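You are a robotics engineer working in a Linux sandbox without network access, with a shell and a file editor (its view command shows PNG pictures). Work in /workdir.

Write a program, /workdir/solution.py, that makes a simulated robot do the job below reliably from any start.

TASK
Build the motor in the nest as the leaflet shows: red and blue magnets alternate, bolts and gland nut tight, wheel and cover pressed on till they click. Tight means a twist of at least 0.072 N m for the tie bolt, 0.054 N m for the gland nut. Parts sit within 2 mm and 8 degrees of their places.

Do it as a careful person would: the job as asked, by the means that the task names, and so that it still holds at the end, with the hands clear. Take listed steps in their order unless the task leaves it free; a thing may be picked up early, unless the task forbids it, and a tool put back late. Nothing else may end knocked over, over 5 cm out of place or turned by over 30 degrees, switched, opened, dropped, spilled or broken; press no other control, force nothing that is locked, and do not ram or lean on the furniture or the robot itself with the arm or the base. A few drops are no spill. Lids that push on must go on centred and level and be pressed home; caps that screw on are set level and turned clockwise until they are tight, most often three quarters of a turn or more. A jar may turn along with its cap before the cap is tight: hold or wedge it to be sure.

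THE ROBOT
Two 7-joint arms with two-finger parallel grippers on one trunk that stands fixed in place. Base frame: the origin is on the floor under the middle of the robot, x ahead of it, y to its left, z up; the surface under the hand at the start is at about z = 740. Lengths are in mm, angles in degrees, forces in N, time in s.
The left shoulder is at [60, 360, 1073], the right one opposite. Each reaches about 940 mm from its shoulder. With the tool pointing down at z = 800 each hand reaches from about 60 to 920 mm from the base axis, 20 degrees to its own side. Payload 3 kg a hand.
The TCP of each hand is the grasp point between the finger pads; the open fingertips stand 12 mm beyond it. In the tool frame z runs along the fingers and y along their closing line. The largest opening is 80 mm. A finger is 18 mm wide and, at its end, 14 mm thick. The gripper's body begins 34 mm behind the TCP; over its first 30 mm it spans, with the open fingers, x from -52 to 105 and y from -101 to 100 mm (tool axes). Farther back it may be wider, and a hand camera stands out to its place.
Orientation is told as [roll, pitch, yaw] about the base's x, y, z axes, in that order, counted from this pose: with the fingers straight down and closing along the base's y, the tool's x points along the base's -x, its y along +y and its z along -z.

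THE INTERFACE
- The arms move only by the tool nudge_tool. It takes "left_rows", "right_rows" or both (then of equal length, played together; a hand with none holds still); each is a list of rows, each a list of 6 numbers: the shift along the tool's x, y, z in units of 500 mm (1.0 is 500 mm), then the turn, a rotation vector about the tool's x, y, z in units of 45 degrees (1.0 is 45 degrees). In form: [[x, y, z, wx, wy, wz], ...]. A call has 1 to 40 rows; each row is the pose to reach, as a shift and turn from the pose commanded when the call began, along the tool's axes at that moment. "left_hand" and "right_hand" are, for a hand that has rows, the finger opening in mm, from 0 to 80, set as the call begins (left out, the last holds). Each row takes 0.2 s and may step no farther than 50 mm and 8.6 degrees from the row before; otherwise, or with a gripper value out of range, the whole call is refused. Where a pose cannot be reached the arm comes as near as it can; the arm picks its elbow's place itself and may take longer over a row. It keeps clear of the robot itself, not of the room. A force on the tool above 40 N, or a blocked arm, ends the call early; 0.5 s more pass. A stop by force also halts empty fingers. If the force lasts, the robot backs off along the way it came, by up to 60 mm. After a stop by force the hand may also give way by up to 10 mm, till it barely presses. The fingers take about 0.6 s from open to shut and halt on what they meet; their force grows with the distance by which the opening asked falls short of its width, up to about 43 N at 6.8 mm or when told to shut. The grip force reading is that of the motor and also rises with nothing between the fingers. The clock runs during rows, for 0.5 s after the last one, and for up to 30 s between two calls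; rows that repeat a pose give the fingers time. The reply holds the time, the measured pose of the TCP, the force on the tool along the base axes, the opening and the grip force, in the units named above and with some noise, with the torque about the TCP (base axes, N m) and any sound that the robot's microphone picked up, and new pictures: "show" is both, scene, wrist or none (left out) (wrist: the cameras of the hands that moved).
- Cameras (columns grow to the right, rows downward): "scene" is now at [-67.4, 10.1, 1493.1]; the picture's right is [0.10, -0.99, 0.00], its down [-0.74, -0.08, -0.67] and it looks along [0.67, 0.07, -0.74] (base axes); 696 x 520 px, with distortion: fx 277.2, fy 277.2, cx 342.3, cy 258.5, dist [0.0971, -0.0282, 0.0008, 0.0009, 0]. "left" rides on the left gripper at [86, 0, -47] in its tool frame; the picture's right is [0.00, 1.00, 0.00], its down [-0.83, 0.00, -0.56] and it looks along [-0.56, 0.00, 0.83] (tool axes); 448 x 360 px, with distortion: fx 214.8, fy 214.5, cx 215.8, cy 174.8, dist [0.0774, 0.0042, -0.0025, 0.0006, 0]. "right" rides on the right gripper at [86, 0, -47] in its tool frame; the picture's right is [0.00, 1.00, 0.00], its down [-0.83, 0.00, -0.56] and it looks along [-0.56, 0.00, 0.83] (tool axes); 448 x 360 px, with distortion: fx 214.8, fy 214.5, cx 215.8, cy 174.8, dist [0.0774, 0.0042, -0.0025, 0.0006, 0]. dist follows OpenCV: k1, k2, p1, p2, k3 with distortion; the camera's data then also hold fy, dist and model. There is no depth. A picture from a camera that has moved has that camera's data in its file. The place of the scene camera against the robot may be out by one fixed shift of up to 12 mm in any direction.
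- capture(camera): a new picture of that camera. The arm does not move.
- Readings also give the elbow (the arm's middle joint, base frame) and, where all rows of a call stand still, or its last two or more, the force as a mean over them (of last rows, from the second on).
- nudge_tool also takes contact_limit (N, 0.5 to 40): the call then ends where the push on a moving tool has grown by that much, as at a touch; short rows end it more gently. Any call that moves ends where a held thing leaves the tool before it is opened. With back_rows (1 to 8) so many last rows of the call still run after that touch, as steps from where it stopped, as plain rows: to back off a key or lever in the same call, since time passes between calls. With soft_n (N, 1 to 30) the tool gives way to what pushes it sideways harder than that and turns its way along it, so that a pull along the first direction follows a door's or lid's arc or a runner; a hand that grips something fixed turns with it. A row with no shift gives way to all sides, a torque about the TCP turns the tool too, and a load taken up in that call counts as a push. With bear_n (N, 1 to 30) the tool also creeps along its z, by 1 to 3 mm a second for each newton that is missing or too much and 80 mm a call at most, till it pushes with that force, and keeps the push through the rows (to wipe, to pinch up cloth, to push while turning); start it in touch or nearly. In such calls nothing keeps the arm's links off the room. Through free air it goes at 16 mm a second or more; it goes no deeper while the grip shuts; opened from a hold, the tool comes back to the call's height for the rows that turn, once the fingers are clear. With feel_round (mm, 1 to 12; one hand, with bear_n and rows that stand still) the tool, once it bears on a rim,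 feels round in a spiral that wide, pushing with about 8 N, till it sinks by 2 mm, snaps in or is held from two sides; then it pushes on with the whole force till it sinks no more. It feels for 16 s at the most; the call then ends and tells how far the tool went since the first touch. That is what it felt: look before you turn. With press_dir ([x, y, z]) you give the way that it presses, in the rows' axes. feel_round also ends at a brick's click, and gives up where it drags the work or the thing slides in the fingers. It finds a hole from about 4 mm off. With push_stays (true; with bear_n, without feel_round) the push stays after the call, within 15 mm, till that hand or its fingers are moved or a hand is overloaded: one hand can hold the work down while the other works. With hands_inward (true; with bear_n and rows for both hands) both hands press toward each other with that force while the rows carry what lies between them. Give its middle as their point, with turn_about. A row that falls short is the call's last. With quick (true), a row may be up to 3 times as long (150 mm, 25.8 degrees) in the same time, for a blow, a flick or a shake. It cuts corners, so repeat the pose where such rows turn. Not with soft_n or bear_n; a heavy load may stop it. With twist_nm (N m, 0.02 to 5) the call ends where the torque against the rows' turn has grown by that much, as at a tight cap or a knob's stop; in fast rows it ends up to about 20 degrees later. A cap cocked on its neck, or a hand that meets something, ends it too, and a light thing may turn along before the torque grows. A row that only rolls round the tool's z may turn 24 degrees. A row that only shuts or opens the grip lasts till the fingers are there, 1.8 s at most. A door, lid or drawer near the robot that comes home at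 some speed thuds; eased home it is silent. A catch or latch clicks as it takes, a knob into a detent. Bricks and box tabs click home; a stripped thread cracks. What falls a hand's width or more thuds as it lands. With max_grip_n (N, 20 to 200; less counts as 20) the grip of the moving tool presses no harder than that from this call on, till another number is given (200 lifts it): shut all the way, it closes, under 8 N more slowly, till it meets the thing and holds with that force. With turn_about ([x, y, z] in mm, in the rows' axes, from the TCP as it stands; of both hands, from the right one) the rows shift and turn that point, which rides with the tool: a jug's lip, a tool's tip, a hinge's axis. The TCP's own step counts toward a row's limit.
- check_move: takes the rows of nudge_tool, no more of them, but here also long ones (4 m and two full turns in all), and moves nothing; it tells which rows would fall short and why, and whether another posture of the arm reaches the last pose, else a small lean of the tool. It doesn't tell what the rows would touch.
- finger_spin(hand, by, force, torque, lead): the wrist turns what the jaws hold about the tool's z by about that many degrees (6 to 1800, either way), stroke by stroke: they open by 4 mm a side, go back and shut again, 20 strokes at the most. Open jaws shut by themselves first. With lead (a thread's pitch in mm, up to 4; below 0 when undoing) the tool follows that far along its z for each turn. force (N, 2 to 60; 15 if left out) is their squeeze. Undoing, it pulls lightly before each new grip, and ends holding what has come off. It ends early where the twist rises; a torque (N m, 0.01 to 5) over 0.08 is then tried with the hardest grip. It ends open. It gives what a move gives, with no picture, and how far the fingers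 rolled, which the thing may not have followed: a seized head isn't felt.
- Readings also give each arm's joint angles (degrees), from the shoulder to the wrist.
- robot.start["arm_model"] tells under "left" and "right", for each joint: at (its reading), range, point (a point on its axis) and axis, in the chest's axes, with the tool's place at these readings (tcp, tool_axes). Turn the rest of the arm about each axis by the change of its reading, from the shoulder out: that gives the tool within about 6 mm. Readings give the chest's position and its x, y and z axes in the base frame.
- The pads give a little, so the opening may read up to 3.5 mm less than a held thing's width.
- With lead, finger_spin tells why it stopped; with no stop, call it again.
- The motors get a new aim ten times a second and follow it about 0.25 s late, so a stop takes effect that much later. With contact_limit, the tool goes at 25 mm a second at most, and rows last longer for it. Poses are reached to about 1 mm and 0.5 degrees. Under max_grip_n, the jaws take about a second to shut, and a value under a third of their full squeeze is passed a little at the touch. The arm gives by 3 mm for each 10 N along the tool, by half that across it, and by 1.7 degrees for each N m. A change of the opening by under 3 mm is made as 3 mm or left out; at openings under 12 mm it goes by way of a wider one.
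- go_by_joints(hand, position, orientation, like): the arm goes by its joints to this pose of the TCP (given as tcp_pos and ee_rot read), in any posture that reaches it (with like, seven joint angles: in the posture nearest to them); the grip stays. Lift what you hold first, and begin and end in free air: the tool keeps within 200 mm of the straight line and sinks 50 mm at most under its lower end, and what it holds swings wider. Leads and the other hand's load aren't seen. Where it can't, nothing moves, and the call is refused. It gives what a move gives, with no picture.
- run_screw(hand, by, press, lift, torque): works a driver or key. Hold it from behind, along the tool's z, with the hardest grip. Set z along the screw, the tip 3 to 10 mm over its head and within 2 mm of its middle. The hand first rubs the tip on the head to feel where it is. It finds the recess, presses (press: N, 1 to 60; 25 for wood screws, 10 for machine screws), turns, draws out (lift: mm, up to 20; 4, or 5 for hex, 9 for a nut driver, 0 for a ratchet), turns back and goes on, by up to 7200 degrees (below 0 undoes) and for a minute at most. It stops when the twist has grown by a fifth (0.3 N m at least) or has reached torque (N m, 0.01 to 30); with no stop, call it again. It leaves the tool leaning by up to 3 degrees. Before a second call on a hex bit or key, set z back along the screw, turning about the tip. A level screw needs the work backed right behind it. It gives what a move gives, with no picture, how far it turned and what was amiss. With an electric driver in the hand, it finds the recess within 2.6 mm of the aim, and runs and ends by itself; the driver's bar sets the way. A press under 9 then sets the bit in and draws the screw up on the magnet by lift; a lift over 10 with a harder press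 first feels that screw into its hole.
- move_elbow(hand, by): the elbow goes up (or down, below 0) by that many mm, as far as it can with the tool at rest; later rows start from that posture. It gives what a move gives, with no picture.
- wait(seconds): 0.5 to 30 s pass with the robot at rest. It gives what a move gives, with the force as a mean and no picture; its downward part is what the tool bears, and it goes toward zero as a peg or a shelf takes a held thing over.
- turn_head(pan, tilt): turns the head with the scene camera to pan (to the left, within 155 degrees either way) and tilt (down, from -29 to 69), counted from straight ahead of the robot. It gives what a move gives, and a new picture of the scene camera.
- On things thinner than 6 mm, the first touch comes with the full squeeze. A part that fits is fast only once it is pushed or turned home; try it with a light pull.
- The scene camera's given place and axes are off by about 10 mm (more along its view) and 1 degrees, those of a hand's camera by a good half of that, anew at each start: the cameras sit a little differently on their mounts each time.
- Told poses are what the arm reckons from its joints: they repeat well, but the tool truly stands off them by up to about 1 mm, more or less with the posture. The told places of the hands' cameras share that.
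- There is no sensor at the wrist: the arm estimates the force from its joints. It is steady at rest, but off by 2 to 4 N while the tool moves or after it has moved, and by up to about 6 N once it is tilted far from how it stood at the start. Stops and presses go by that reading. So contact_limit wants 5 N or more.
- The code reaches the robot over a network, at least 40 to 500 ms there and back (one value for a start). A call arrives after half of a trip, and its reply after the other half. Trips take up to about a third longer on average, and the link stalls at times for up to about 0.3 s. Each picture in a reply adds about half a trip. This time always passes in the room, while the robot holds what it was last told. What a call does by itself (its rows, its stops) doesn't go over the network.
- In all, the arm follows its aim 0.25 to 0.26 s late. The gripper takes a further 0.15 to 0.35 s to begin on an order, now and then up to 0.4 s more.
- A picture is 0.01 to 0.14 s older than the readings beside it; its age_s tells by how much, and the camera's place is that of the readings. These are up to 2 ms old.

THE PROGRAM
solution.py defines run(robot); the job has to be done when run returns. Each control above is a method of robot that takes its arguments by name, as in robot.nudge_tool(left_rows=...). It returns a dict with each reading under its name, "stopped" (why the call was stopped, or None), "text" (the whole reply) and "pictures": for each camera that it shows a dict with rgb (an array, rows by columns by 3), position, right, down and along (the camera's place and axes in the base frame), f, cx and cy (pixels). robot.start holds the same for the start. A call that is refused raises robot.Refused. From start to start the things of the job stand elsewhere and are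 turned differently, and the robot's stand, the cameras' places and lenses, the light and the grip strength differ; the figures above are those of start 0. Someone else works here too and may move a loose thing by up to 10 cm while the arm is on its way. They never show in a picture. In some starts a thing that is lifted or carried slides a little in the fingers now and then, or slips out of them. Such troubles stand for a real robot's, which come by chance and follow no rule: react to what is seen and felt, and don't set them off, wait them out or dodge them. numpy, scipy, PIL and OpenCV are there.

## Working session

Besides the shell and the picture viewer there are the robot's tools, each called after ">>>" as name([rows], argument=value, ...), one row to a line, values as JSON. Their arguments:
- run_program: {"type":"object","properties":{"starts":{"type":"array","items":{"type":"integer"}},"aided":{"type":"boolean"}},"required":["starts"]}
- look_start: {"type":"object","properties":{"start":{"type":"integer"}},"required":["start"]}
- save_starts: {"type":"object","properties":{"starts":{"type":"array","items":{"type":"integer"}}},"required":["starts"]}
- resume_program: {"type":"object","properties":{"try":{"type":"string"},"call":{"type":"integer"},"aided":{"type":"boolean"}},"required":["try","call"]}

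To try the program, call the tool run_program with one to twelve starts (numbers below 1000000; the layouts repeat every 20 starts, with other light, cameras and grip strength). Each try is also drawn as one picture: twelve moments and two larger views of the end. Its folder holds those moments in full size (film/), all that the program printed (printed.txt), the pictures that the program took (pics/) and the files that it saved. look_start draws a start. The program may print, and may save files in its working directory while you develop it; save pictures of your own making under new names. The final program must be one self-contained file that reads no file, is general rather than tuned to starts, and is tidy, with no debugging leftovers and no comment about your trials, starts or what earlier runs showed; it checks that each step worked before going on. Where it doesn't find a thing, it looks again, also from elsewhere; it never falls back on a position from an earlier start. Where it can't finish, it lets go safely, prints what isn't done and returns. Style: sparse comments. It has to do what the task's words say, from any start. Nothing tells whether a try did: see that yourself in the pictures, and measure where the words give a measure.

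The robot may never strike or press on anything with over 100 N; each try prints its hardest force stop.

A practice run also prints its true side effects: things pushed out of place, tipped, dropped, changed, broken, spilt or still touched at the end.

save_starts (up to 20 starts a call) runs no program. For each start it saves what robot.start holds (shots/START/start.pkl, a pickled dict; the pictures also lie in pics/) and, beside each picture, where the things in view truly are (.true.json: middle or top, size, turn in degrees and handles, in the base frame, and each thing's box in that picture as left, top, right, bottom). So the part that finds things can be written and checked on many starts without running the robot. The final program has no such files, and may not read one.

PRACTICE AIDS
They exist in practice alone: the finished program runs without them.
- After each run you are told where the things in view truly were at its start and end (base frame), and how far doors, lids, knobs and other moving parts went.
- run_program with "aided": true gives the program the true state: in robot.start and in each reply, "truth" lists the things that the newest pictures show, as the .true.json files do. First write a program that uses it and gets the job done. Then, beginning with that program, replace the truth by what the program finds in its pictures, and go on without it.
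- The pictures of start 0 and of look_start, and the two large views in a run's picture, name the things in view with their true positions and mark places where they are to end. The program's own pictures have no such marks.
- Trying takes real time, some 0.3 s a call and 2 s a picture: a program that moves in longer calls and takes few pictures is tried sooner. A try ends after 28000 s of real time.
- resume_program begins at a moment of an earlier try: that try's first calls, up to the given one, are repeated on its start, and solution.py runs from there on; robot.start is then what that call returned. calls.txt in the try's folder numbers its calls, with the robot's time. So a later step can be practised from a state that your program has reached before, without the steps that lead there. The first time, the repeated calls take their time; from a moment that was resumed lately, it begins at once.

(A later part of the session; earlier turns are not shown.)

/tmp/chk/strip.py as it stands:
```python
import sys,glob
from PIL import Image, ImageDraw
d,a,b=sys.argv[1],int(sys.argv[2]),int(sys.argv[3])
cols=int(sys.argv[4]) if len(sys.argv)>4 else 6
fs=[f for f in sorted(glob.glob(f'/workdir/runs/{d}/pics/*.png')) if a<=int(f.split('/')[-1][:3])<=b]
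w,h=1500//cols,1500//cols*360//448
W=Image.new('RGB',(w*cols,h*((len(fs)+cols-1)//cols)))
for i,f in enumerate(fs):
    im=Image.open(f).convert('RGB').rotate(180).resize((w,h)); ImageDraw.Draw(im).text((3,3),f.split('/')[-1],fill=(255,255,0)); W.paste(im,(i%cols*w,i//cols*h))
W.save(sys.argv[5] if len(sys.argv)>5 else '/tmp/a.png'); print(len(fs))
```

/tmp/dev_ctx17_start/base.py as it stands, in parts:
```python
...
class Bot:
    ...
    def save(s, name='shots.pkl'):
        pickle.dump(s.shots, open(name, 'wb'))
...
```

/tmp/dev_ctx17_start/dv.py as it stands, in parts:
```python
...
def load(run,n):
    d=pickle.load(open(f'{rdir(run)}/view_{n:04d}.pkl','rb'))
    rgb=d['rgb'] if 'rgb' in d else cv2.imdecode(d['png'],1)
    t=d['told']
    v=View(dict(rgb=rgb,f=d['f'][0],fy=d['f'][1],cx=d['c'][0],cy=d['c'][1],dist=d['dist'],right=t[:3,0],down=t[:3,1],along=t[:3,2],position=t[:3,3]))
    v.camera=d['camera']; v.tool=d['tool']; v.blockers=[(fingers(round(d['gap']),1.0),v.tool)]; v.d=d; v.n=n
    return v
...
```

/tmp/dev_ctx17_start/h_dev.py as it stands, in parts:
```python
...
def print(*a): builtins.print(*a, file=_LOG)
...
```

```bash
cd /workdir; python3 /tmp/chk/strip.py 053_start510 281 325 4 /tmp/a.png; cat dev/v5_sight.py | sed -n 250,480p
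```

```text
18
            return swapped if there > here + 0.12 else None

    def examine(self, cloud):
        """Views from close by of a thing that may lie anyhow, and its cloud as they show it."""
        for _ in range(2):
            centre = cloud.mean(0)
            views = self.look_round(centre, 150, 3)
            cloud = max(self.lumps(views, centre, 90, 2.5, LEVELS) or [cloud],
                        key=lambda near: np.exp(-np.linalg.norm(near - centre, axis=1) / 15).sum())
            if np.linalg.norm(cloud.mean(0) - centre) < 25:
                break
        return views, cloud

    def identify(self, parts, clouds, views, upright):
        """Looks at one cloud after another till each of the parts has turned up; returns those that have not."""
        fits, best = [], []
        for cloud in clouds:
            try:
                close, cloud = (self.look_round(np.r_[cloud.mean(0)[:2], TABLE + 15], 200, 2), cloud) if upright else self.examine(cloud)
            except Trouble:
                continue
            fits.append([(self.recognise(part, close, cloud, upright), close) for part in parts])
            scores = np.array([[fit.score for fit, _ in row] for row in fits])
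            best = [(parts[j], *fits[i][j]) for i, j in zip(*linear_sum_assignment(scores, True))
                    if scores[i, j] > (0.36 if upright else 0.28)]
            if len(best) == len(parts) and min(fit.score for _, fit, _ in best) > 0.5:
                break
        for part, fit, _ in best:
            part.pose, part.lost = fit.pose if upright else self.rested(part, fit.pose), False
        for part, _, close in best:
            if part.plug:
                part.oriented = upright
                part.oriented = self.orient(part, close + views)
        return [part for part in parts if part.pose is None or part.lost]

    def orient(self, part, views):
        """Turns the part's pose to where its white connector shows; false if the views do not tell."""
        middle, period = part.plug
        spot = np.array([(0, y, z) for y in (-4, 0, 4) for z in (-2, 2)]) + middle
        body = Slab(Disc(60), 0, 1.6) if part.shape is BOARD else part.shape.slabs[0]
        others = [(Shape(body), part.pose), *self.around(part.middle, part)]
        flips = [np.eye(4)] if part.oriented or part.shape is BOARD else [np.eye(4), part.flip]

        def shine(T):
            rgb = np.vstack([view.colours(apply(T, spot), others, view.image) for view in views])
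            return max(1.0, np.median(2 * rgb[:, 0] - rgb[:, 1])) if len(rgb) > 3 else 0.0

        faces = sorted((max((part.pose @ pose(yaw=turn) @ F for F in flips), key=shine) for turn in range(0, 360, period)), key=shine)
        least, *_, second, first = map(shine, faces)
        sure = first > (1.25 * second + 4 if least else 1.8 * second + 10)
        if sure:
            part.pose = faces[-1]
        if sure and len(flips) > 1:
            part.pose = max((part.pose @ F for F in flips),
                            key=lambda T: scan(views, STATOR_PLUG, [T], lattice(1, 1, (-1, 0, 1)), others, blur=1.0)[0][0])
        return sure

    def redness(self, views, points):
        """Well over 0 where these points look red, well under 0 where they look blue."""
        tints = np.vstack([view.colours(points, (), view.tint) for view in views])
        return float(np.median(tints @ (1, -1))) if len(tints) else 0.0

    def in_slot(self, magnet, views):
        """Whether the magnet's end shows in its colour, flush with the rotor."""
        rotor = self.parts["rotor"].pose
        grey = apply(rotor, [(*c, 77.3) for d in (8, 9, 10) for c in corners(d)])
        end = apply(self.goal(magnet), [(x, 0, 30.3) for x in range(-3, 4)])
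        views = [view for view in views if unhidden(end[3:4], view.camera[:3, 3], [(Shape(*ROTOR.slabs[-2:]), rotor)])[0]]
        return bool(views) and (self.redness(views, end) - self.redness(views, grey) - 0.05) * magnet.colour > 0.25

    def uncovered(self, part, views):
        """Whether the part is the washer, and the bearing, whose rim looks like it, shows bare."""
        if part.shape is not WASHER:
            return False
        bearing = self.parts["rear bearing"]
        others = self.around(bearing.middle, part, bearing)
        return settle(views, INNER_RACE, bearing.pose, (0.5,) * 6, others, windows=(2, 1.5)).score > 0.38

    def follow(self, part, views, others, span=21):
        """Corrects the pose of a part in the motor, which may have been pushed a little, or turned within the span."""
        turns = [part.pose @ pose(yaw=a) for a in (range(-span, span + 1, 3) if part.shape is ROTOR else (0,))]
        found = scan(views, part.shape, turns, lattice(1, 0.5), others)
        T = max(found, key=lambda f: f[0] - 0.001 * abs(yaw_of(inv(part.pose) @ f[1])))[1]
        fit = settle(views, part.shape, T, (0.4, 0.4, 0.3, 0.5, 0.5, 2), others, windows=(3, 2, 1.5, 1.5))
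        if fit.score > 0.3 and fit.count > 60:
            part.pose = shifted(fit.pose, z=part.pose[2, 3] - fit.pose[2, 3])

    def survey(self):
        self.stand_back()
        self.nest = self.find_nest()
        views = [view for arm in self.arms for view in self.calibrate(arm)]
        self.find_leaflet(views)
        for part in self.parts.values():
            part.pose = None if part.home is None else self.nest @ part.home
        missing = [part for part in self.parts.values() if part.pose is None]
        for height in (None, 340, 270):
            views = [view for arm in self.arms for view in self.overview(arm, height)] if height else views
            clouds = self.lumps(views, self.nest[:3, 3], 640, 4, (3, 9, 16, 26, 40, 56, 72))[:len(missing) + 5]
            clouds[:len(missing)] = sorted(clouds[:len(missing)], key=lambda cloud: cloud[0, 1])
            missing = self.identify(missing, clouds, views, height != 270)
            if not missing:
                return
        raise Trouble(f"the {missing[0].name} was not found")

    def find(self, part):
        """Looks for a lost part: round where it was last, then all over the bench."""
        last = part.pose
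        middle = apply(last, part.shape.middle)
        try:
            views = self.look_round(np.r_[middle[:2], TABLE + 20], 210, 4, part)
            for place in (part.seat, part.home):
                seated = place is part.seat
                part.pose = last if place is None else self.goal(part) if seated else self.nest @ place
                if place is None or np.linalg.norm((part.middle - middle)[:2]) > 70 or seated and self.uncovered(part, views):
                    continue
                if self.in_slot(part, views) if seated and part.shape is MAGNET else self.confirm(part, views, 3, 0.5):
                    part.lost = False
                    return
            for other in self.parts.values():
                loose = other.home is None and other.pose is not None and not (other.fitted or other.lost)
                if loose and np.linalg.norm((other.middle - middle)[:2]) < 130 and not self.confirm(other, views, 7, keep=True):
                    other.lost = True
                    self.find(other)
            for span, step, height in ((150, 2.5, 0), (640, 4, 300), (640, 4, 260)):
                part.pose = None
                if height:
                    views = [view for arm in self.arms for view in self.overview(arm, height)]
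                clouds = self.lumps(views, self.nest[:3, 3] if height else middle, span, step,
                                    LEVELS[:5] + LEVELS[5:21:2] if height else LEVELS)
                if not self.identify([part], clouds[:5], views, False):
                    return
        finally:
            part.pose = last if part.lost else part.pose
        raise Trouble(f"the {part.name} was not found")

    def face(self, part):
        """The point of the part to aim the camera at."""
        points = apply(part.pose, part.shape.points)
        return np.r_[part.middle[:2], max(part.middle[2], points[:, 2].max() - 20)]

    def confirm(self, part, views, span, least=0.3, keep=False):
        """Corrects the part's pose from the views; false if they do not show it within the span. With keep, the pose
        stays, and a part that other things hide passes."""
        others = self.around(part.middle, part)
        lying = 45 < tilt_of(part.pose) < 135
        cornered = lying or part.period and part.shape.radius > 20
        turns = np.arange(-(span // 3), span // 3 + 1) * span / 2.5 if cornered and span > 3 else (0,)
        foot = part.middle if tilt_of(part.pose) > 45 else part.pose[:3, 3]
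        poses = [about(foot, a * UP) @ part.pose for a in turns]
        T = scan(views, part.shape, poses, lattice(span, 1.0), others, silhouette=4 * (lying and part.shape is BOLT))[0][1]
        fit = settle(views, part.shape, T, (1.5, 1.5, 0.5, 0.6, 0.6, 3), others, windows=(3, 2, 1.5, 1.5))
        if fit.score > least and not keep:
            part.pose = fit.pose
        return fit.score > least or keep and fit.count < 30

    def check_grasp(self, arm, view, doubt=False):
        """Corrects the grasp for what the part has moved in the fingers; false if the view does not show it there."""
        shape, others = arm.part.shape, self.around(arm.load[:3, 3])

        def fitted(grasp, sigma):
            fit = refine([view], shape, lambda x, _: inv(view.camera) @ view.tool @ twist(x) @ inv(grasp), np.zeros(6), sigma,
                         others, (3, 2, 1.5, 1.5), slack=0.15)
            fit.pose = grasp @ inv(twist(fit.x))
            return fit

        tight, pads = (0.25, 0.3, 1.0, 0.7, 1.2, 0.5), lattice(8, 4)[:, [0, 2, 1]] + (0, 0, 3.5)
        fits = [fitted(arm.grasp, tight)]
        if doubt or fits[0].score < 0.4:
            for pitches, aside, most, sigma in ((range(-45, 46, 3), 12, 6, (1, 0.3, 1, 0.7, 2, 0.5)), ((0,), 0, 1, tight)):
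                turns = [view.tool @ pose(pitch=a) @ inv(arm.taken) for a in pitches]
                slides = np.array([(x, 0, z) for x in range(-aside, aside + 1) for z in range(-5, 32)]) @ view.tool[:3, :3].T
                grasps = [inv(T) @ view.tool for _, T in scan([view], shape, turns, slides, others)[:most]]
                fits += [fitted(G, sigma) for G in grasps if shape.distance(apply(G, pads)).min() < 0.5]

        def worth(fit):
            moved = np.abs(untwist(inv(arm.taken) @ fit.pose))
            tipped = min(0.012 * moved[4], 0.08 + 0.002 * moved[4]) * (1 + (fit.score < 0.55))
            price = 0.06 * (fit is not fits[0]) + 0.02 * min(5, moved[0]) + tipped
            return fit.score * min(1, fit.count / max(1, fits[0].count)) ** 0.5 - price

        best = max(fits, key=worth)
        old, new = (apply(inv(G), shape.points) for G in (arm.grasp, best.pose))
        moved = (np.linalg.norm(new - old, axis=1) > 1 + 0.008 * np.linalg.norm(old, axis=1)).any()
        if worth(best) > 0.25 and (moved or doubt):
            arm.grasp = best.pose
        return worth(best) > 0.25
```

View /tmp/a.png

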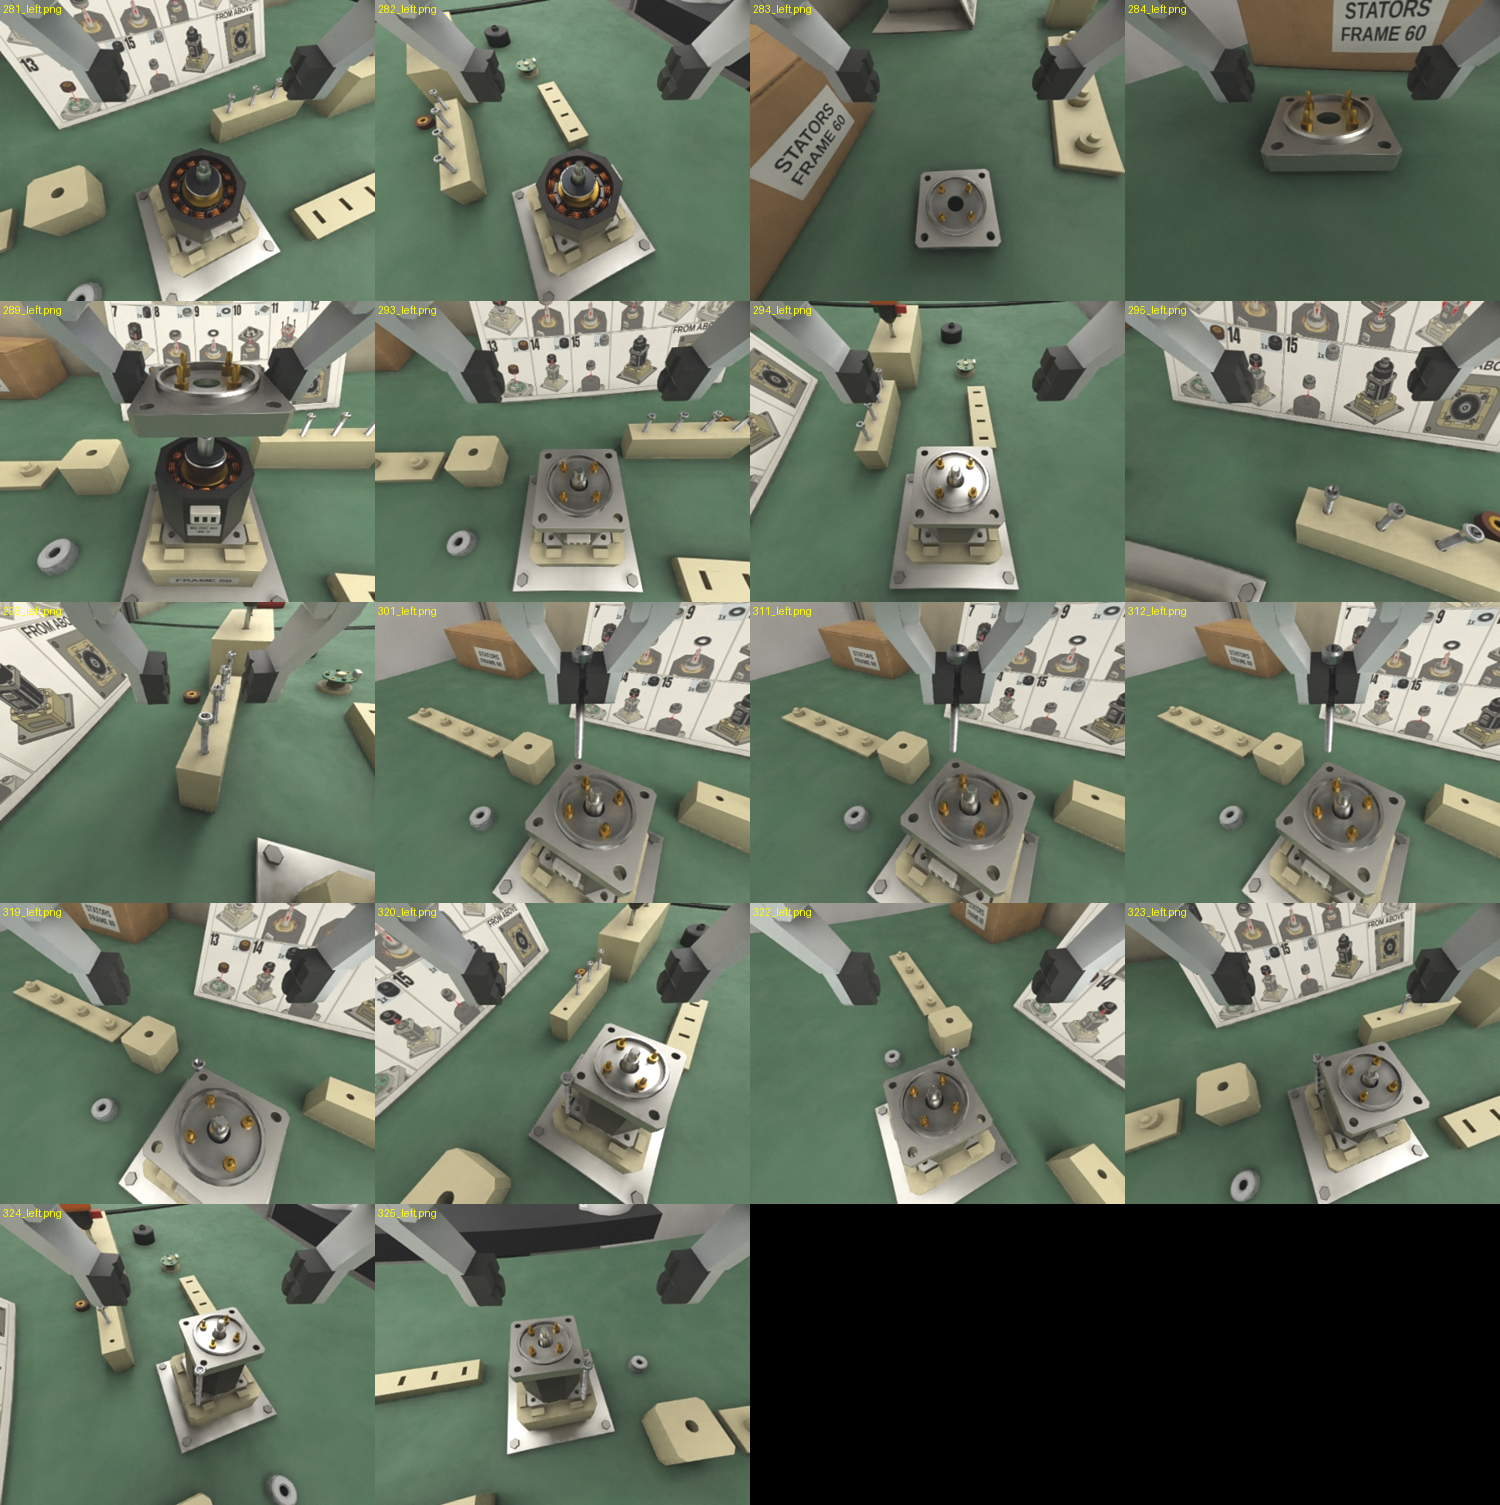

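```bash
cd /workdir/runs/053_start510/pics; python3 - <<'E'
from PIL import Image, ImageDraw
import json,numpy as np
W=Image.new('RGB',(1500,1000))
for i,n in enumerate((301,311,312)):
    im=Image.open(f'{n}_left.png').convert('RGB').rotate(180).crop((195,40,295,240)).resize((500,1000),Image.LANCZOS); W.paste(im,(i*500,0))
    print(n,json.load(open(f'{n}_left.json')))
W.save('/tmp/a.png')
E
cat /workdir/dev/dv.py; grep -n "class View" -A48 /workdir/dev/v1_geom.py
```

```text
301 {'position': [612.8, 75.4, 946.3], 'right': [-0.4944, 0.8693, 0.0042], 'down': [0.6191, 0.3487, 0.7038], 'along': [0.6102, 0.3505, -0.7104], 'f': 214.8, 'cx': 215.8, 'cy': 174.8, 'fy': 214.5, 'dist': [0.0774, 0.0042, -0.0025, 0.0006, 0], 'model': 'radial', 'age_s': 0.019}
311 {'position': [612.0, 75.6, 944.4], 'right': [-0.4923, 0.8704, 0.003], 'down': [0.6183, 0.3473, 0.7051], 'along': [0.6127, 0.349, -0.7091], 'f': 214.8, 'cx': 215.8, 'cy': 174.8, 'fy': 214.5, 'dist': [0.0774, 0.0042, -0.0025, 0.0006, 0], 'model': 'radial', 'age_s': 0.044}
312 {'position': [612.4, 75.8, 950.1], 'right': [-0.4998, 0.8661, -0.0101], 'down': [0.615, 0.3631, 0.7], 'along': [0.61, 0.3437, -0.7141], 'f': 214.8, 'cx': 215.8, 'cy': 174.8, 'fy': 214.5, 'dist': [0.0774, 0.0042, -0.0025, 0.0006, 0], 'model': 'radial', 'age_s': 0.048}
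import pickle,os,glob,time
from PIL import Image, ImageDraw
HERE='/workdir/dev'
for f in sorted(f for f in os.listdir(HERE) if f[0]=='v' and f[1].isdigit() and f.endswith('.py')):
    exec(compile(open(os.path.join(HERE,f)).read(),f,'exec'))
np.set_printoptions(precision=2,suppress=True,linewidth=170)
def fmt(T): return f"({T[0,3]:.1f},{T[1,3]:.1f},{T[2,3]:.1f} y{yaw_of(T if T[2,2]>-.5 else T@DOWN):.1f} t{tilt_of(T):.1f})"
def rdir(run): return glob.glob(f'/workdir/runs/{run}*')[0]
def load(run,n):
    d=pickle.load(open(f'{rdir(run)}/view_{n:04d}.pkl','rb'))
    rgb=d['rgb'] if 'rgb' in d else cv2.imdecode(d['png'],1)
    t=d['told']
    v=View(dict(rgb=rgb,f=d['f'][0],fy=d['f'][1],cx=d['c'][0],cy=d['c'][1],dist=d['dist'],right=t[:3,0],down=t[:3,1],along=t[:3,2],position=t[:3,3]))
    v.camera=d['camera']; v.tool=d['tool']; v.blockers=[(fingers(round(d['gap']),1.0),v.tool)]; v.d=d; v.n=n
    return v
def numbers(run): return sorted(int(f[-8:-4]) for f in glob.glob(f'{rdir(run)}/view_*.pkl'))
class Fake:
    Refused=Exception
    def __init__(s,n=16): s.start=pickle.load(open(f'/workdir/shots/{n}/start.pkl','rb'))
def job_at(v,layout=16):
    job=Job(Fake(layout)); job.nest=v.d['nest']
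    for k,T in v.d['poses'].items(): job.parts[k].pose=T
    return job
def overlay(view,items,others=(),scale=4,half=None,lab='',gain=1.2,size=None,dots=True):
    pts=[visible_edges(view,sh,inv(view.camera)@T,others)[3] for sh,T in items]
    uv=np.vstack(pts+[view.project(apply(items[0][1],items[0][0].middle)[None])]); c=(uv.min(0)+uv.max(0))/2
    if half is None: half=int((uv.max(0)-uv.min(0)).max()/2+10)
    if size: scale=size/(2*half)
    u0,v0=np.round(c-half).astype(int)
    im=Image.fromarray(np.clip(view.image*gain,0,255).astype('uint8')).crop((u0,v0,u0+2*half,v0+2*half)).resize((int(2*half*scale),)*2,Image.BICUBIC)
    d=ImageDraw.Draw(im)
    for p,col in zip(pts if dots else [],[(255,0,255),(0,255,255),(255,255,0),(255,0,0)]*3):
        for u,v in (p-(u0,v0)+.5)*scale: d.rectangle([u-.5,v-.5,u+.5,v+.5],fill=col)
    im=im.rotate(180); ImageDraw.Draw(im).text((3,3),lab,fill=(255,255,0)); return im
def whole(v,lab='',gain=1.1,scale=1):
    im=Image.fromarray(np.clip(v.image*gain,0,255).astype('uint8')).rotate(180); im=im.resize((int(im.size[0]*scale),int(im.size[1]*scale))); ImageDraw.Draw(im).text((3,3),lab or str(getattr(v,'n','')),fill=(255,255,0)); return im
def grid(ims,cols,out='/tmp/a.png'):
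    w=max(i.size[0] for i in ims);h=max(i.size[1] for i in ims); W=Image.new('RGB',(w*min(cols,len(ims)),h*((len(ims)+cols-1)//cols)))
    for i,m in enumerate(ims): W.paste(m,((i%cols)*w,i//cols*h))
    W.save(out)
def dims(views,shape,T,others=(),window=2):
    A={}
    for v in views:
        Q=inv(v.camera)@T; P,N,ids,uv,n=visible_edges(v,shape,Q,others)
        r,w=nearest_edges(v,uv,n,window)
        a=((v.pixels(apply(Q,P+.01*N))-uv)*n).sum(1)/.01; b=((v.pixels(apply(Q,P+[0,0,.01]))-uv)*n).sum(1)/.01
        for i in set(ids):
            k=ids==i; A.setdefault(i,[]).append(np.c_[a[k],b[k],r[k],w[k],np.hypot(P[k,0],P[k,1]),P[k,2]])
    for i in sorted(A):
        M=np.vstack(A[i]); s=np.zeros(2)
        for _ in range(8):
            w=M[:,3]/(1+((M[:,2]-M[:,:2]@s)/.6)**2)**2; s=np.linalg.solve(M[:,:2].T@(M[:,:2]*w[:,None])+np.eye(2)*.5,M[:,:2].T@(w*M[:,2]))
        print(f'   curve {i} r~{M[:,4].mean():.1f} z~{M[:,5].mean():.1f} n={len(M)} dr={s[0]:+.2f} dz={s[1]:+.2f} w={M[:,3].mean():.2f} fit={w.mean():.2f}')
LOOSE=('flange','stator','shield','rotor','wheel','cover','gland nut')
LAY=pickle.load(open(HERE+'/layouts.pkl','rb')); NESTS=pickle.load(open(HERE+'/nests.pkl','rb'))
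def true_pose(layout,name):
    x,y,z,a=LAY[layout][name.split()[-1]]; return pose(x,y,z,a+(90 if name=='stator' else 0))
def survey_runs(): return [os.path.basename(d) for d in sorted(glob.glob('/workdir/runs/02[45]_*'))]
def survey_data(run):
    L=open(rdir(run)+'/log.txt').read().splitlines()
    close=[(np.array([float(x) for x in l[l.index('[')+1:l.index(']')].split()]),[int(x) for x in l[l.index(']')+1:].split()]) for l in L if l.startswith('close')]
    ns=numbers(run); return ns[8:14]+ns[22:28],close
def layout_job(lay):
    job=Job(Fake(lay)); job.nest=pose(*NESTS[lay]); job.leaflet=job.nest@pickle.load(open(HERE+'/leaflets.pkl','rb'))[lay]
    for k,p in job.parts.items(): p.pose=job.nest@p.home if p.home is not None else true_pose(lay,k)
    for i,s in zip((1,2,3,4),(1,3,0,2)): job.parts[f'magnet {i}'].seat=pose(*SLOTS[s],59,90*(s+1))
    return job
def state_job(run,n):
    d=pickle.load(open(f'{rdir(run)}/state_{n}.pkl','rb')); job=Job(Fake(int(run.split('start')[1])%20))
    for k, v in d['parts'].items(): job.parts[k].__dict__.update(v)
    job.__dict__.update(d['job'])
    for a, s in zip(job.arms, d['arms']):
        a.__dict__.update(s)
        if a.part: a.part = job.parts[a.part]
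        if isinstance(a.hold, dict): a.hold = next(h for h in (a.part.holds if a.part else [Hold(1,1)]) if not a.part or (h.width,h.short)==(a.hold['width'],a.hold['short']) or h is a.part.holds[-1])
    return job
258:class View:
259-    """One picture; told is the camera's pose as reported, camera the corrected one."""
260-
261-    def __init__(self, picture, fix=np.eye(4), shift=0.0):
262-        self.rgb = picture["rgb"]
263-        self.image = self.rgb.astype(np.float32)
264-        self.f = np.array([picture["f"], picture.get("fy", picture["f"])])
265-        self.c = np.array([picture["cx"], picture["cy"]])
266-        self.dist = np.array(picture.get("dist", np.zeros(5)), float)
267-        self.told = np.eye(4)
268-        axes = np.array([picture["right"], picture["down"], picture["along"]]).T
269-        self.told[:3, :3] = Rotation.from_matrix(axes).as_matrix()
270-        self.told[:3, 3] = np.add(picture["position"], shift)
271-        self.camera, self.blockers = self.told @ fix, []
272-        self.size = np.array(self.rgb.shape[1::-1])
273-        self._fields = {}
274-        grey = self.image.mean(2)
275-        soft = np.log(cv2.GaussianBlur(self.image, (0, 0), 0.7) + 4)
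276-        self.tint = soft[..., ::2] - soft[..., 1:2]
277-        self.noise = max(0.4, 1.48 * np.median(np.abs(cv2.Laplacian(grey, cv2.CV_32F))) / 3.0)
278-
279-    def correct(self, fix, shift):
280-        self.told = shifted(self.told, *shift)
281-        self.camera, self.blockers = self.told @ fix, [(shape, shifted(T, *shift)) for shape, T in self.blockers]
282-
283-    def pixels(self, q):
284-        """Pixels of points given in the camera's frame."""
285-        depth = np.maximum(q[..., 2], 1e-3)
286-        x, y = np.clip(q[..., 0] / depth, -1.9, 1.9), np.clip(q[..., 1] / depth, -1.9, 1.9)
287-        k1, k2, p1, p2, k3 = self.dist
288-        r2 = np.minimum(x * x + y * y, 2.6)
289-        g = 1 + r2 * (k1 + r2 * (k2 + r2 * k3))
290-        return np.stack([x * g + 2 * p1 * x * y + p2 * (r2 + 2 * x * x),
291-                         y * g + p1 * (r2 + 2 * y * y) + 2 * p2 * x * y], -1) * self.f + self.c
292-
293-    def project(self, points):
294-        return self.pixels(apply(inv(self.camera), points))
295-
296-    def colours(self, points, others, image):
297-        """What the image holds at those of the points that show."""
298-        uv = self.project(points)
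299-        return sample(image, uv[self.within(uv) & unhidden(points, self.camera[:3, 3], (*others, *self.blockers))])
300-
301-    def on_level(self, uv, z):
302-        K = np.array([[self.f[0], 0, self.c[0]], [0, self.f[1], self.c[1]], [0, 0, 1]])
303-        n = cv2.undistortPoints(np.asarray(uv, float).reshape(-1, 1, 2), K, self.dist).reshape(-1, 2)
304-        rays = np.c_[n, np.ones(len(n))] @ self.camera[:3, :3].T
305-        return self.camera[:3, 3] + rays * (z - self.camera[2, 3]) / np.minimum(rays[:, 2:], -1e-3)
306-
```

View /tmp/a.png

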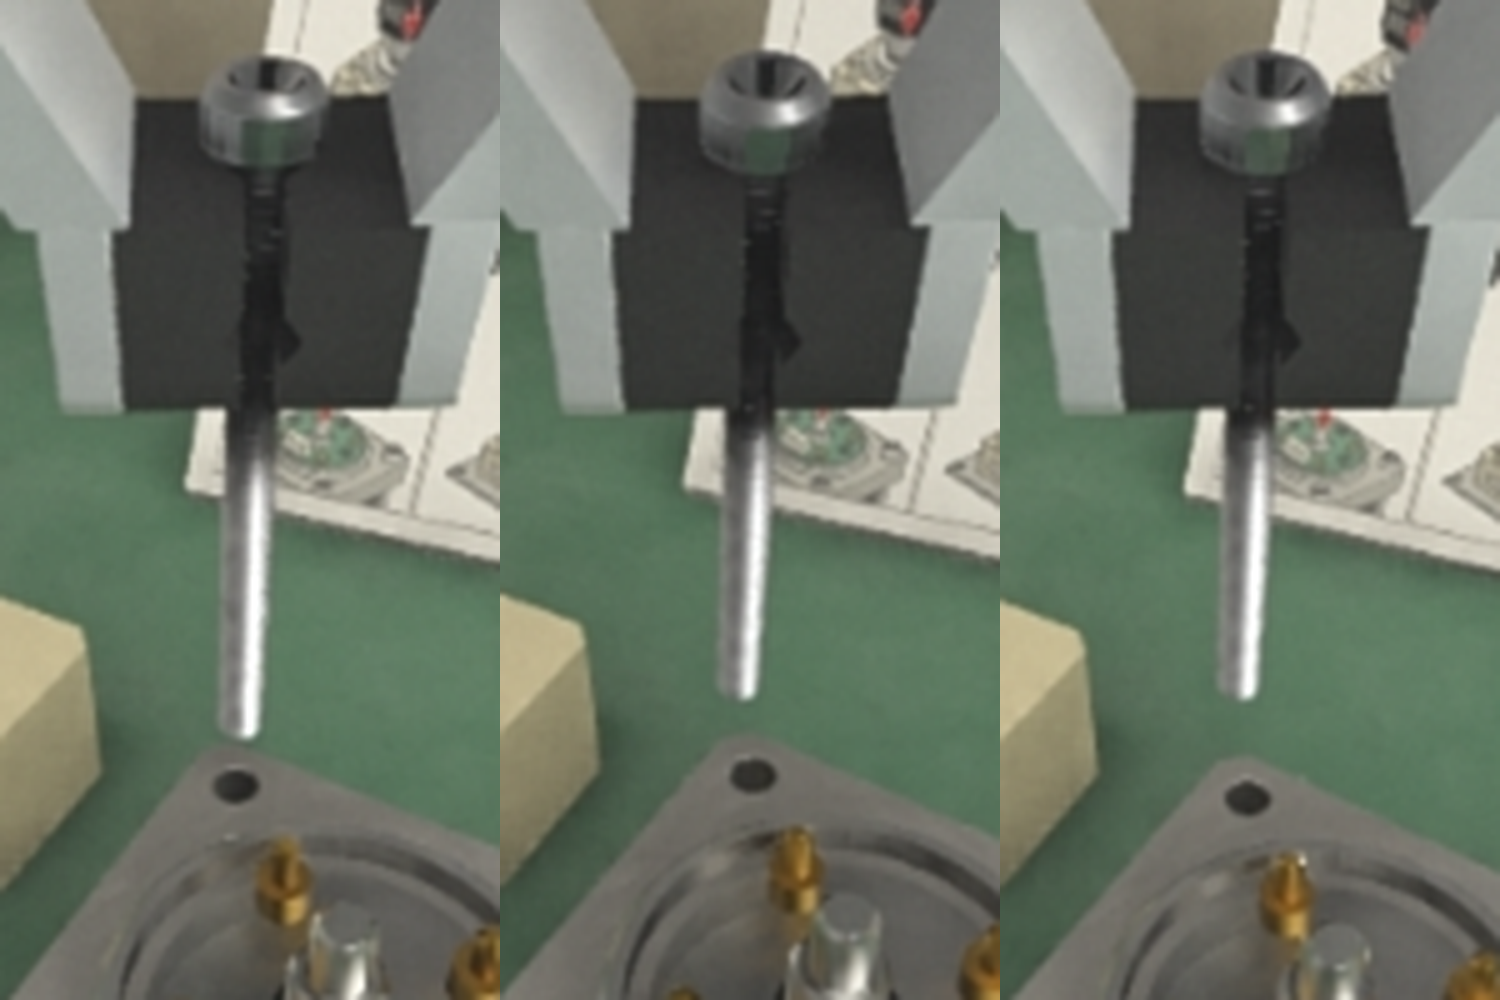

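```bash
cd /workdir; grep -n "def calibrate" -A42 dev/v5_sight.py; grep -n "def view" -A14 dev/v3_arm.py; grep -n "def find_nest" -A32 dev/v5_sight.py; grep -n "def look\b" -A14 dev/v*.py;  grep -n "def look(" -A14 dev/v*.py; grep -n "class Arm" -A32 dev/v3_arm.py; ls runs | sed 's/_.*//' | sort | uniq -c | tail -22 | tr '\n' ' '; ls runs/0[34]*/log.txt | sed 's/_.*//' | sort | uniq -c | tr '\n' ' '; ls runs/053_start510/pics/*.png | head -40 | sed 's/.*\///' | tr '\n' ' '
```

```text
139:    def calibrate(self, arm):
140-        """Finds how the hand's camera sits, and the nest as this arm sees it; returns an overview."""
141-        self.send_home(self.other(arm))
142-        views = []
143-        for turn, height, ahead, tip in ((0, 230, -60, 0), (0, 160, -15, 0), (95, 160, -15, 0), (-80, 160, -15, 0),
144-                                         (-80, 175, -15, 20), (-80, 175, -15, -18), (-170, 160, -15, 0), (-170, 215, 20, 0)):
145-            centre = pose(*self.nest[:2, 3], TABLE + 40, arm.bearing(self.nest) + arm.sign * turn)
146-            views.append(self.look(arm, arm.drawn_in(centre @ pose(pitch=tip) @ pose(ahead, 0, height - 40) @ DOWN), 80))
147-            if len(views) == 1 and arm is self.arms[0]:
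148-                self.nest = scan(views, NEST, [self.nest], lattice(66, 2.0), blur=1.6)[0][1]
149-        marks = np.array([(0, 0, 40), (40, 40, 40), (-40, 40, 40), (0, -40, 40)])
150-        seen = [view.project(apply(scan([view], NEST, [self.nest], lattice(26, 2.0), blur=1.6)[0][1], marks)) for view in views]
151-        sigma = np.array([6, 6, 6, 0.8, 0.8, 0.8, 20, 20, 0.7, 3])
152-
153-        def place(x, view):
154-            return inv(view.told @ twist(x[:6])) @ self.nest @ pose(*x[6:])
155-
156-        def misfit(x):
157-            return np.concatenate([(v.pixels(apply(place(x, v), marks)) - uv).ravel() / 2 for v, uv in zip(views, seen)]
158-                                  + [x / sigma])
159-
160-        first = least_squares(misfit, np.zeros(10), loss="cauchy").x
161-        first = refine(views, NEST, place, np.zeros(10), sigma / 4, (), (7, 5, 4, 3, 2), first, 0.15).x
162-        overview = self.overview(arm)
163-        fit = refine(views + overview, NEST, place, np.zeros(10), sigma / 4, (), (3, 2, 1.5, 1.5), first, 0.15)
164-        if fit.score < 0.4:
165-            raise Trouble(f"the {arm.side} camera could not be checked against the nest")
166-        arm.fix, found = twist(fit.x[:6]), self.nest @ pose(*fit.x[6:])
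167-        if arm is self.arms[0]:
168-            self.nest = shifted(found, z=TABLE - found[2, 3])
169-        change = self.nest[:3, 3] - found[:3, 3]
170-        arm.shift, arm.bias = arm.shift + change, arm.bias - change
171-        for view in overview:
172-            view.correct(arm.fix, change)
173-        return overview
174-
175-    def look_round(self, point, height, count, *without):
176-        """Views of the point from up to four sides, by the arm that is best placed."""
177-        arm = min(self.arms, key=lambda a: np.linalg.norm(a.shoulder - point) + 0.15 * np.linalg.norm(a.tool[:3, 3] - point))
178-        self.send_home(self.other(arm))
179-        facing = arm.bearing(pose(*point))
180-        return [self.look(arm, self.viewpoint(arm, point, facing + arm.sign * turn, height, 22, *without), 80)
181-                for turn in ((0, -90, -170, 85) if count < 4 else (85, 0, -90, -170))[:count]]
271:    def view(self):
272-        """The picture that came with the last reply, or a new one."""
273-        if self.side not in (self.reply.get("pictures") or {}):
274-            self.play([self.target], rest=2, show=True)
275-        view = View(self.reply["pictures"][self.side], self.fix, self.shift)
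276-        view.tool = view.told @ inv(self.mount)
277-        view.blockers = [(fingers(round(self.gap), 1.0), view.tool)]
278-        self.bias += 0.7 * (self.told[:3, 3] - view.tool[:3, 3] - self.bias)
279-        return view
49:    def find_nest(self):
50-        """A first place for the nest, from the pale fixtures on the green mat in the scene camera's picture."""
51-        g = lattice(450, 6.0)
52-        tops = np.max([np.where(s.outline.outside(g) < -3, s.z1, 0) for shape in FIXTURES for s in shape.slabs], 0)
53-        gap = np.min([s.outline.outside(g) for shape in FIXTURES for s in shape.slabs], 0)
54-        pale, green = (g + tops[:, None] * UP)[tops > 0][::4], g[(gap > 8) & (gap < 30) & (g[:, 0] < 60)][::8]
55-        shifts = lattice(260, 5.0) + (640, 50, TABLE)
56-        for pan, tilt in ((0, 48), (12, 42), (-12, 54)):
57-            view = View(self.robot.turn_head(pan=pan, tilt=tilt)["pictures"]["scene"])
58-            red = view.tint[..., 0] - np.median(sample(view.tint[..., 0], view.project(shifts[None, ::7])))
59-            red, found = np.clip(red / 0.25, 0, 1), []
60-            for yaw in range(-12, 13, 3):
61-                on, off = (sample(red, view.project(shifts[:, None] + apply(pose(yaw=yaw), p))).mean(1) for p in (pale, green))
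62-                found.append(((on - off).max(), *shifts[(on - off).argmax()], yaw))
63-            score, *place = max(found)
64-            if score > 0.45:
65-                return pose(*place)
66-        raise Trouble("the nest is not in sight")
67-
68-    def find_leaflet(self, views):
69-        """Its foot is where none of the views shows the mat."""
70-        step, g = 4.0, lattice(520, 4.0)
71-        bare = np.zeros(len(g), bool)
72-        for view in views:
73-            uv = view.project(apply(self.nest, g))
74-            bare |= (sample(view.bare, uv) > 0.5) & view.within(uv)
75-        bare = bare.reshape(261, 261).T.astype(np.float32)
76-        inside, outside = (box(200 + d, 210 + d, 200).rim(12)[0] for d in (-4, 4))
77-        shifts, found = lattice(200, step)[:, :2] + (220, 0), []
78-        for yaw in range(-30, 31, 2):
79-            a, b = (sample(bare, (shifts[:, None] + p[p[:, 0] < 120] @ pose(yaw=yaw)[:2, :2].T) / step + 130).mean(1)
80-                    for p in (outside, inside))
81-            found.append(((a - b).max(), *shifts[(a - b).argmax()], 0, yaw))
dev/v4_bench.py:145:    def look(self, arm, T, gap=None):
dev/v4_bench.py-146-        self.travel(arm, T, gap, rest=3, show=True)
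dev/v4_bench.py-147-        return arm.view()
dev/v4_bench.py-148-
dev/v4_bench.py-149-    def viewpoint(self, arm, point, facing, height=115.0, slant=22.0, *without):
dev/v4_bench.py-150-        """A free pose in reach from which the camera sees the point from about that direction and height."""
dev/v4_bench.py-151-        poses, costs, things = [], [], self.around(point, *without)
dev/v4_bench.py-152-        for turn, extra, less in itertools.product((0, 25, -25, 50, -50, 90, -90), (0, 25, 55, 100, 160), (0, 0.7 * slant)):
dev/v4_bench.py-153-            h = height + extra
dev/v4_bench.py-154-            ahead = MOUNT[0, 3] - h * np.tan(np.radians(slant - less))
dev/v4_bench.py-155-            T = arm.leaned(pose(*point, facing + turn) @ pose(ahead, 0, h + MOUNT[2, 3]) @ DOWN, point)
dev/v4_bench.py-156-            poses.append(T)
dev/v4_bench.py-157-            costs.append(0.6 * abs(turn) + 0.4 * extra + 0.5 * less + 0.3 * lean(T) + 0.5 * arm.strain(T))
dev/v4_bench.py-158-        costs = np.where(self.rise(self.bulk(arm, poses, 80), 15, 16) > 0, np.inf, costs)
dev/v4_bench.py-159-        order = [i for i in np.argsort(costs) if np.isfinite(costs[i])]
dev/v4_bench.py:145:    def look(self, arm, T, gap=None):
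dev/v4_bench.py-146-        self.travel(arm, T, gap, rest=3, show=True)
dev/v4_bench.py-147-        return arm.view()
dev/v4_bench.py-148-
dev/v4_bench.py-149-    def viewpoint(self, arm, point, facing, height=115.0, slant=22.0, *without):
dev/v4_bench.py-150-        """A free pose in reach from which the camera sees the point from about that direction and height."""
dev/v4_bench.py-151-        poses, costs, things = [], [], self.around(point, *without)
dev/v4_bench.py-152-        for turn, extra, less in itertools.product((0, 25, -25, 50, -50, 90, -90), (0, 25, 55, 100, 160), (0, 0.7 * slant)):
dev/v4_bench.py-153-            h = height + extra
dev/v4_bench.py-154-            ahead = MOUNT[0, 3] - h * np.tan(np.radians(slant - less))
dev/v4_bench.py-155-            T = arm.leaned(pose(*point, facing + turn) @ pose(ahead, 0, h + MOUNT[2, 3]) @ DOWN, point)
dev/v4_bench.py-156-            poses.append(T)
dev/v4_bench.py-157-            costs.append(0.6 * abs(turn) + 0.4 * extra + 0.5 * less + 0.3 * lean(T) + 0.5 * arm.strain(T))
dev/v4_bench.py-158-        costs = np.where(self.rise(self.bulk(arm, poses, 80), 15, 16) > 0, np.inf, costs)
dev/v4_bench.py-159-        order = [i for i in np.argsort(costs) if np.isfinite(costs[i])]
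44:class Arm:
45-    """One arm. Its poses are in the frame that its camera's reported place defines."""
46-
47-    def __init__(self, robot, side):
48-        self.robot, self.side = robot, side
49-        self.sign = 1 if side == "left" else -1
50-        start = robot.start
51-        model = start["arm_model"][side]
52-        chest, axes = np.array(start["chest position"]), np.array(start["chest axes"])
53-        self.pivots, self.axes = chest + model["point"] @ axes, model["axis"] @ axes
54-        self.zero, self.limits, self.shoulder = np.array(model["at"]), np.array(model["range"]).T, self.pivots[0]
55-        self.end = pose(*chest + model["tcp"] @ axes)
56-        self.end[:3, :3] = Rotation.from_matrix((model["tool_axes"] @ axes).T).as_matrix()
57-        self.home = pose(360, self.sign * 380, 1090) @ DOWN
58-        self.fix, self.shift, self.bias = np.eye(4), np.zeros(3), np.zeros(3)
59-        self.part = self.grasp = self.taken = self.hold = None
60-        self.clicks, self.cramped = 0, False
61-        self.read(start)
62-        self.aim = self.told.copy()
63-        self.opening = self.gap
64-        off = untwist(inv(self.told @ MOUNT) @ View(start["pictures"][side]).told)[:3]
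65-        self.mount = MOUNT @ pose(*(off - 0.5 * np.sign(off)) * (np.abs(off) > 1.7))
66-
67-    def read(self, reply):
68-        key = self.side + "_"
69-        roll, pitch, yaw = reply[key + "ee_rot"]
70-        self.told = pose(*reply[key + "tcp_pos"], yaw, roll, pitch) @ DOWN
71-        self.force = np.array(reply[key + "contact_force"], float)
72-        self.gap, self.joints = reply[key + "finger_gap"], np.array(reply[key + "joint angles"])
73-        self.reply = reply
74-        self.clicks += any("heard" in line and ("click" in line or "snap" in line) for line in reply["text"].splitlines())
75-        return reply
76-
      1 031       6 032      12 033       1 034       1 035      12 036       8 037       8 038      12 039       2 040      12 041       1 042      10 044      12 045      12 046      10 047       1 048       1 049       1 050       1 051      12 052      12 053       1 runs/030       1 runs/031       6 runs/032      12 runs/033       1 runs/034       1 runs/035      12 runs/036       8 runs/037       8 runs/038       2 runs/040      12 runs/041       1 runs/042      10 runs/044      12 runs/045      10 runs/047       1 runs/048       1 runs/049 000_left.png 000_right.png 000_scene.png 006_scene.png 007_left.png 009_left.png 010_left.png 013_left.png 015_left.png 016_left.png 019_left.png 021_left.png 024_left.png 025_left.png 027_left.png 028_left.png 030_left.png 033_left.png 037_right.png 039_right.png 040_right.png 043_right.png 045_right.png 046_right.png 049_right.png 051_right.png 054_right.png 055_right.png 057_right.png 058_right.png 060_right.png 063_right.png 064_right.png 066_right.png 067_right.png 069_right.png 070_right.png 072_right.png 076_left.png 077_left.png 
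```

```bash
cd /workdir; cat dev/h_log.py | head -120; f=$(ls runs/047*/log.txt | head -1); grep -n "bolt 1" $f | head -20 | cut -c1-220
```

```text
def rel(job, T): return fmt(inv(job.nest) @ T)
def nm(job, part, T=None): return tt(job, part.name, apply(part.pose if T is None else T, part.shape.middle))
@after(Sight, 'calibrate')
def _(job, f, arm): print('calibrated', arm.side, untwist(arm.fix), 'bias', arm.bias, fmt(job.nest))
@after(Sight, 'survey')
def _(job, r):
    for p in job.parts.values():
        if p.home is None: print('   found', p.name, rel(job, p.pose), [t['centre'] - job.nest[:3, 3].round() for k, t in job.robot.truth.items() if k.endswith(tn(p.name))][:1])
@after(Sight, 'confirm')
def _(job, ok, part, views, span, least=0, keep=False): print(f'   confirm v{views[-1].n}', ok, round(LAST[0].score, 2), LAST[0].x, rel(job, LAST[0].pose), nm(job, part, LAST[0].pose))
@after(Sight, 'check_grasp')
def _(job, ok, arm, view, doubt=0): f, slid = job.verdict; print(f'   in hand v{view.n}', round(f.score, 2), 'SLID' if f in slid else round(max([0] + [s.score for s in slid]), 2), f.x, 'load', rel(job, arm.load), nm(job, arm.part, arm.load))
@after(Sight, 'recognise')
def _(job, f, part, views, cloud, upright):
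    if not upright: print(f'   recognise v{views[0].n}', len(cloud), round(f.score, 2), rel(job, f.pose), nm(job, part, f.pose))
@after(Sight, 'find')
def _(job, r, part): print('   FOUND', part.name, rel(job, part.pose), nm(job, part))
@after(Sight, 'redness')
def _(job, r, *a): print('   redness', round(r, 2))
@after(Hands, 'close_on')
def _(job, r, part, at, plan): arm = plan.arm; print('   gripped', arm.side, fmt(arm.grasp), 'lean', round(lean(arm.tool)), 'cost', round(plan.cost), 'gap', arm.gap, 'j', arm.joints.round())
@after(Planner, 'stroke')
def _(job, r, part, arm, grasp, known, tight=False): print('   STROKE', part.name, rel(job, part.pose), r and (round(lean(r[0])), r[1]), len(known), tight)
@after(Hands, 'set_aside')
def _(job, r, arm): print('   ASIDE', rel(job, arm.load))
@after(Hands, 'hand_over')
def _(job, r, arm): print('   HANDED', r and rel(job, job.other(arm).load))
@after(Hands, 'sight_held')
def _(job, T, arm, views): print(f'   held v{views[0].n}', round(LAST[0].score, 2), untwist(inv(arm.load) @ T), 'leans', lean(arm.tool).round(), lean(job.other(arm).tool).round(), rel(job, T), nm(job, arm.part, T))
@after(Job, 'lower')
def _(job, h, arm, T, entry=0): print(f'   lowered to {h:.1f}', rel(job, arm.load), 'force', arm.force)
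@after(Job, 'sink')
def _(job, ok, arm, T): print('   sunk' if ok else '   MISSED', (arm.tool - T)[:3, 3].round(1))
@after(Job, 'press')
def _(job, h, arm, part, force): print(f'   pressed {h:.1f}')
@after(Job, 'inspect')
def _(job, ok, arm, part):
    if part.shape is MAGNET: return print(f'   inspect v{job.robot.n}', ok, nm(job, part), '| base', rel(job, job.parts['rotor'].pose))
    s, a = job.verdict[:2]
    print(f'   inspect v{job.robot.n}', ok, round(s.score, 2), s.x, '| rival', round(a.score, 2), rel(job, a.pose), nm(job, part), '| base', part.onto and rel(job, job.parts[part.onto].pose))
_persist = Job.persist
def persist(job, step, *a, **k):
    print('==', step.__name__, getattr(a[0], 'name', '') if a else '', f't={job.robot.t:.0f}'); job.robot.limit = job.robot.t + 900
    r = _persist(job, step, *a, **k)
    if r and a: a[0].fitted = True
    job.done = getattr(job, 'done', 0) + bool(r and a); job.verdict = None
    snapshot(job, 'ok' if r else 'FAILED'); return r
Job.persist = persist
180:== fit bolt 1 t=872
235:== tighten bolt 1 t=1140
```

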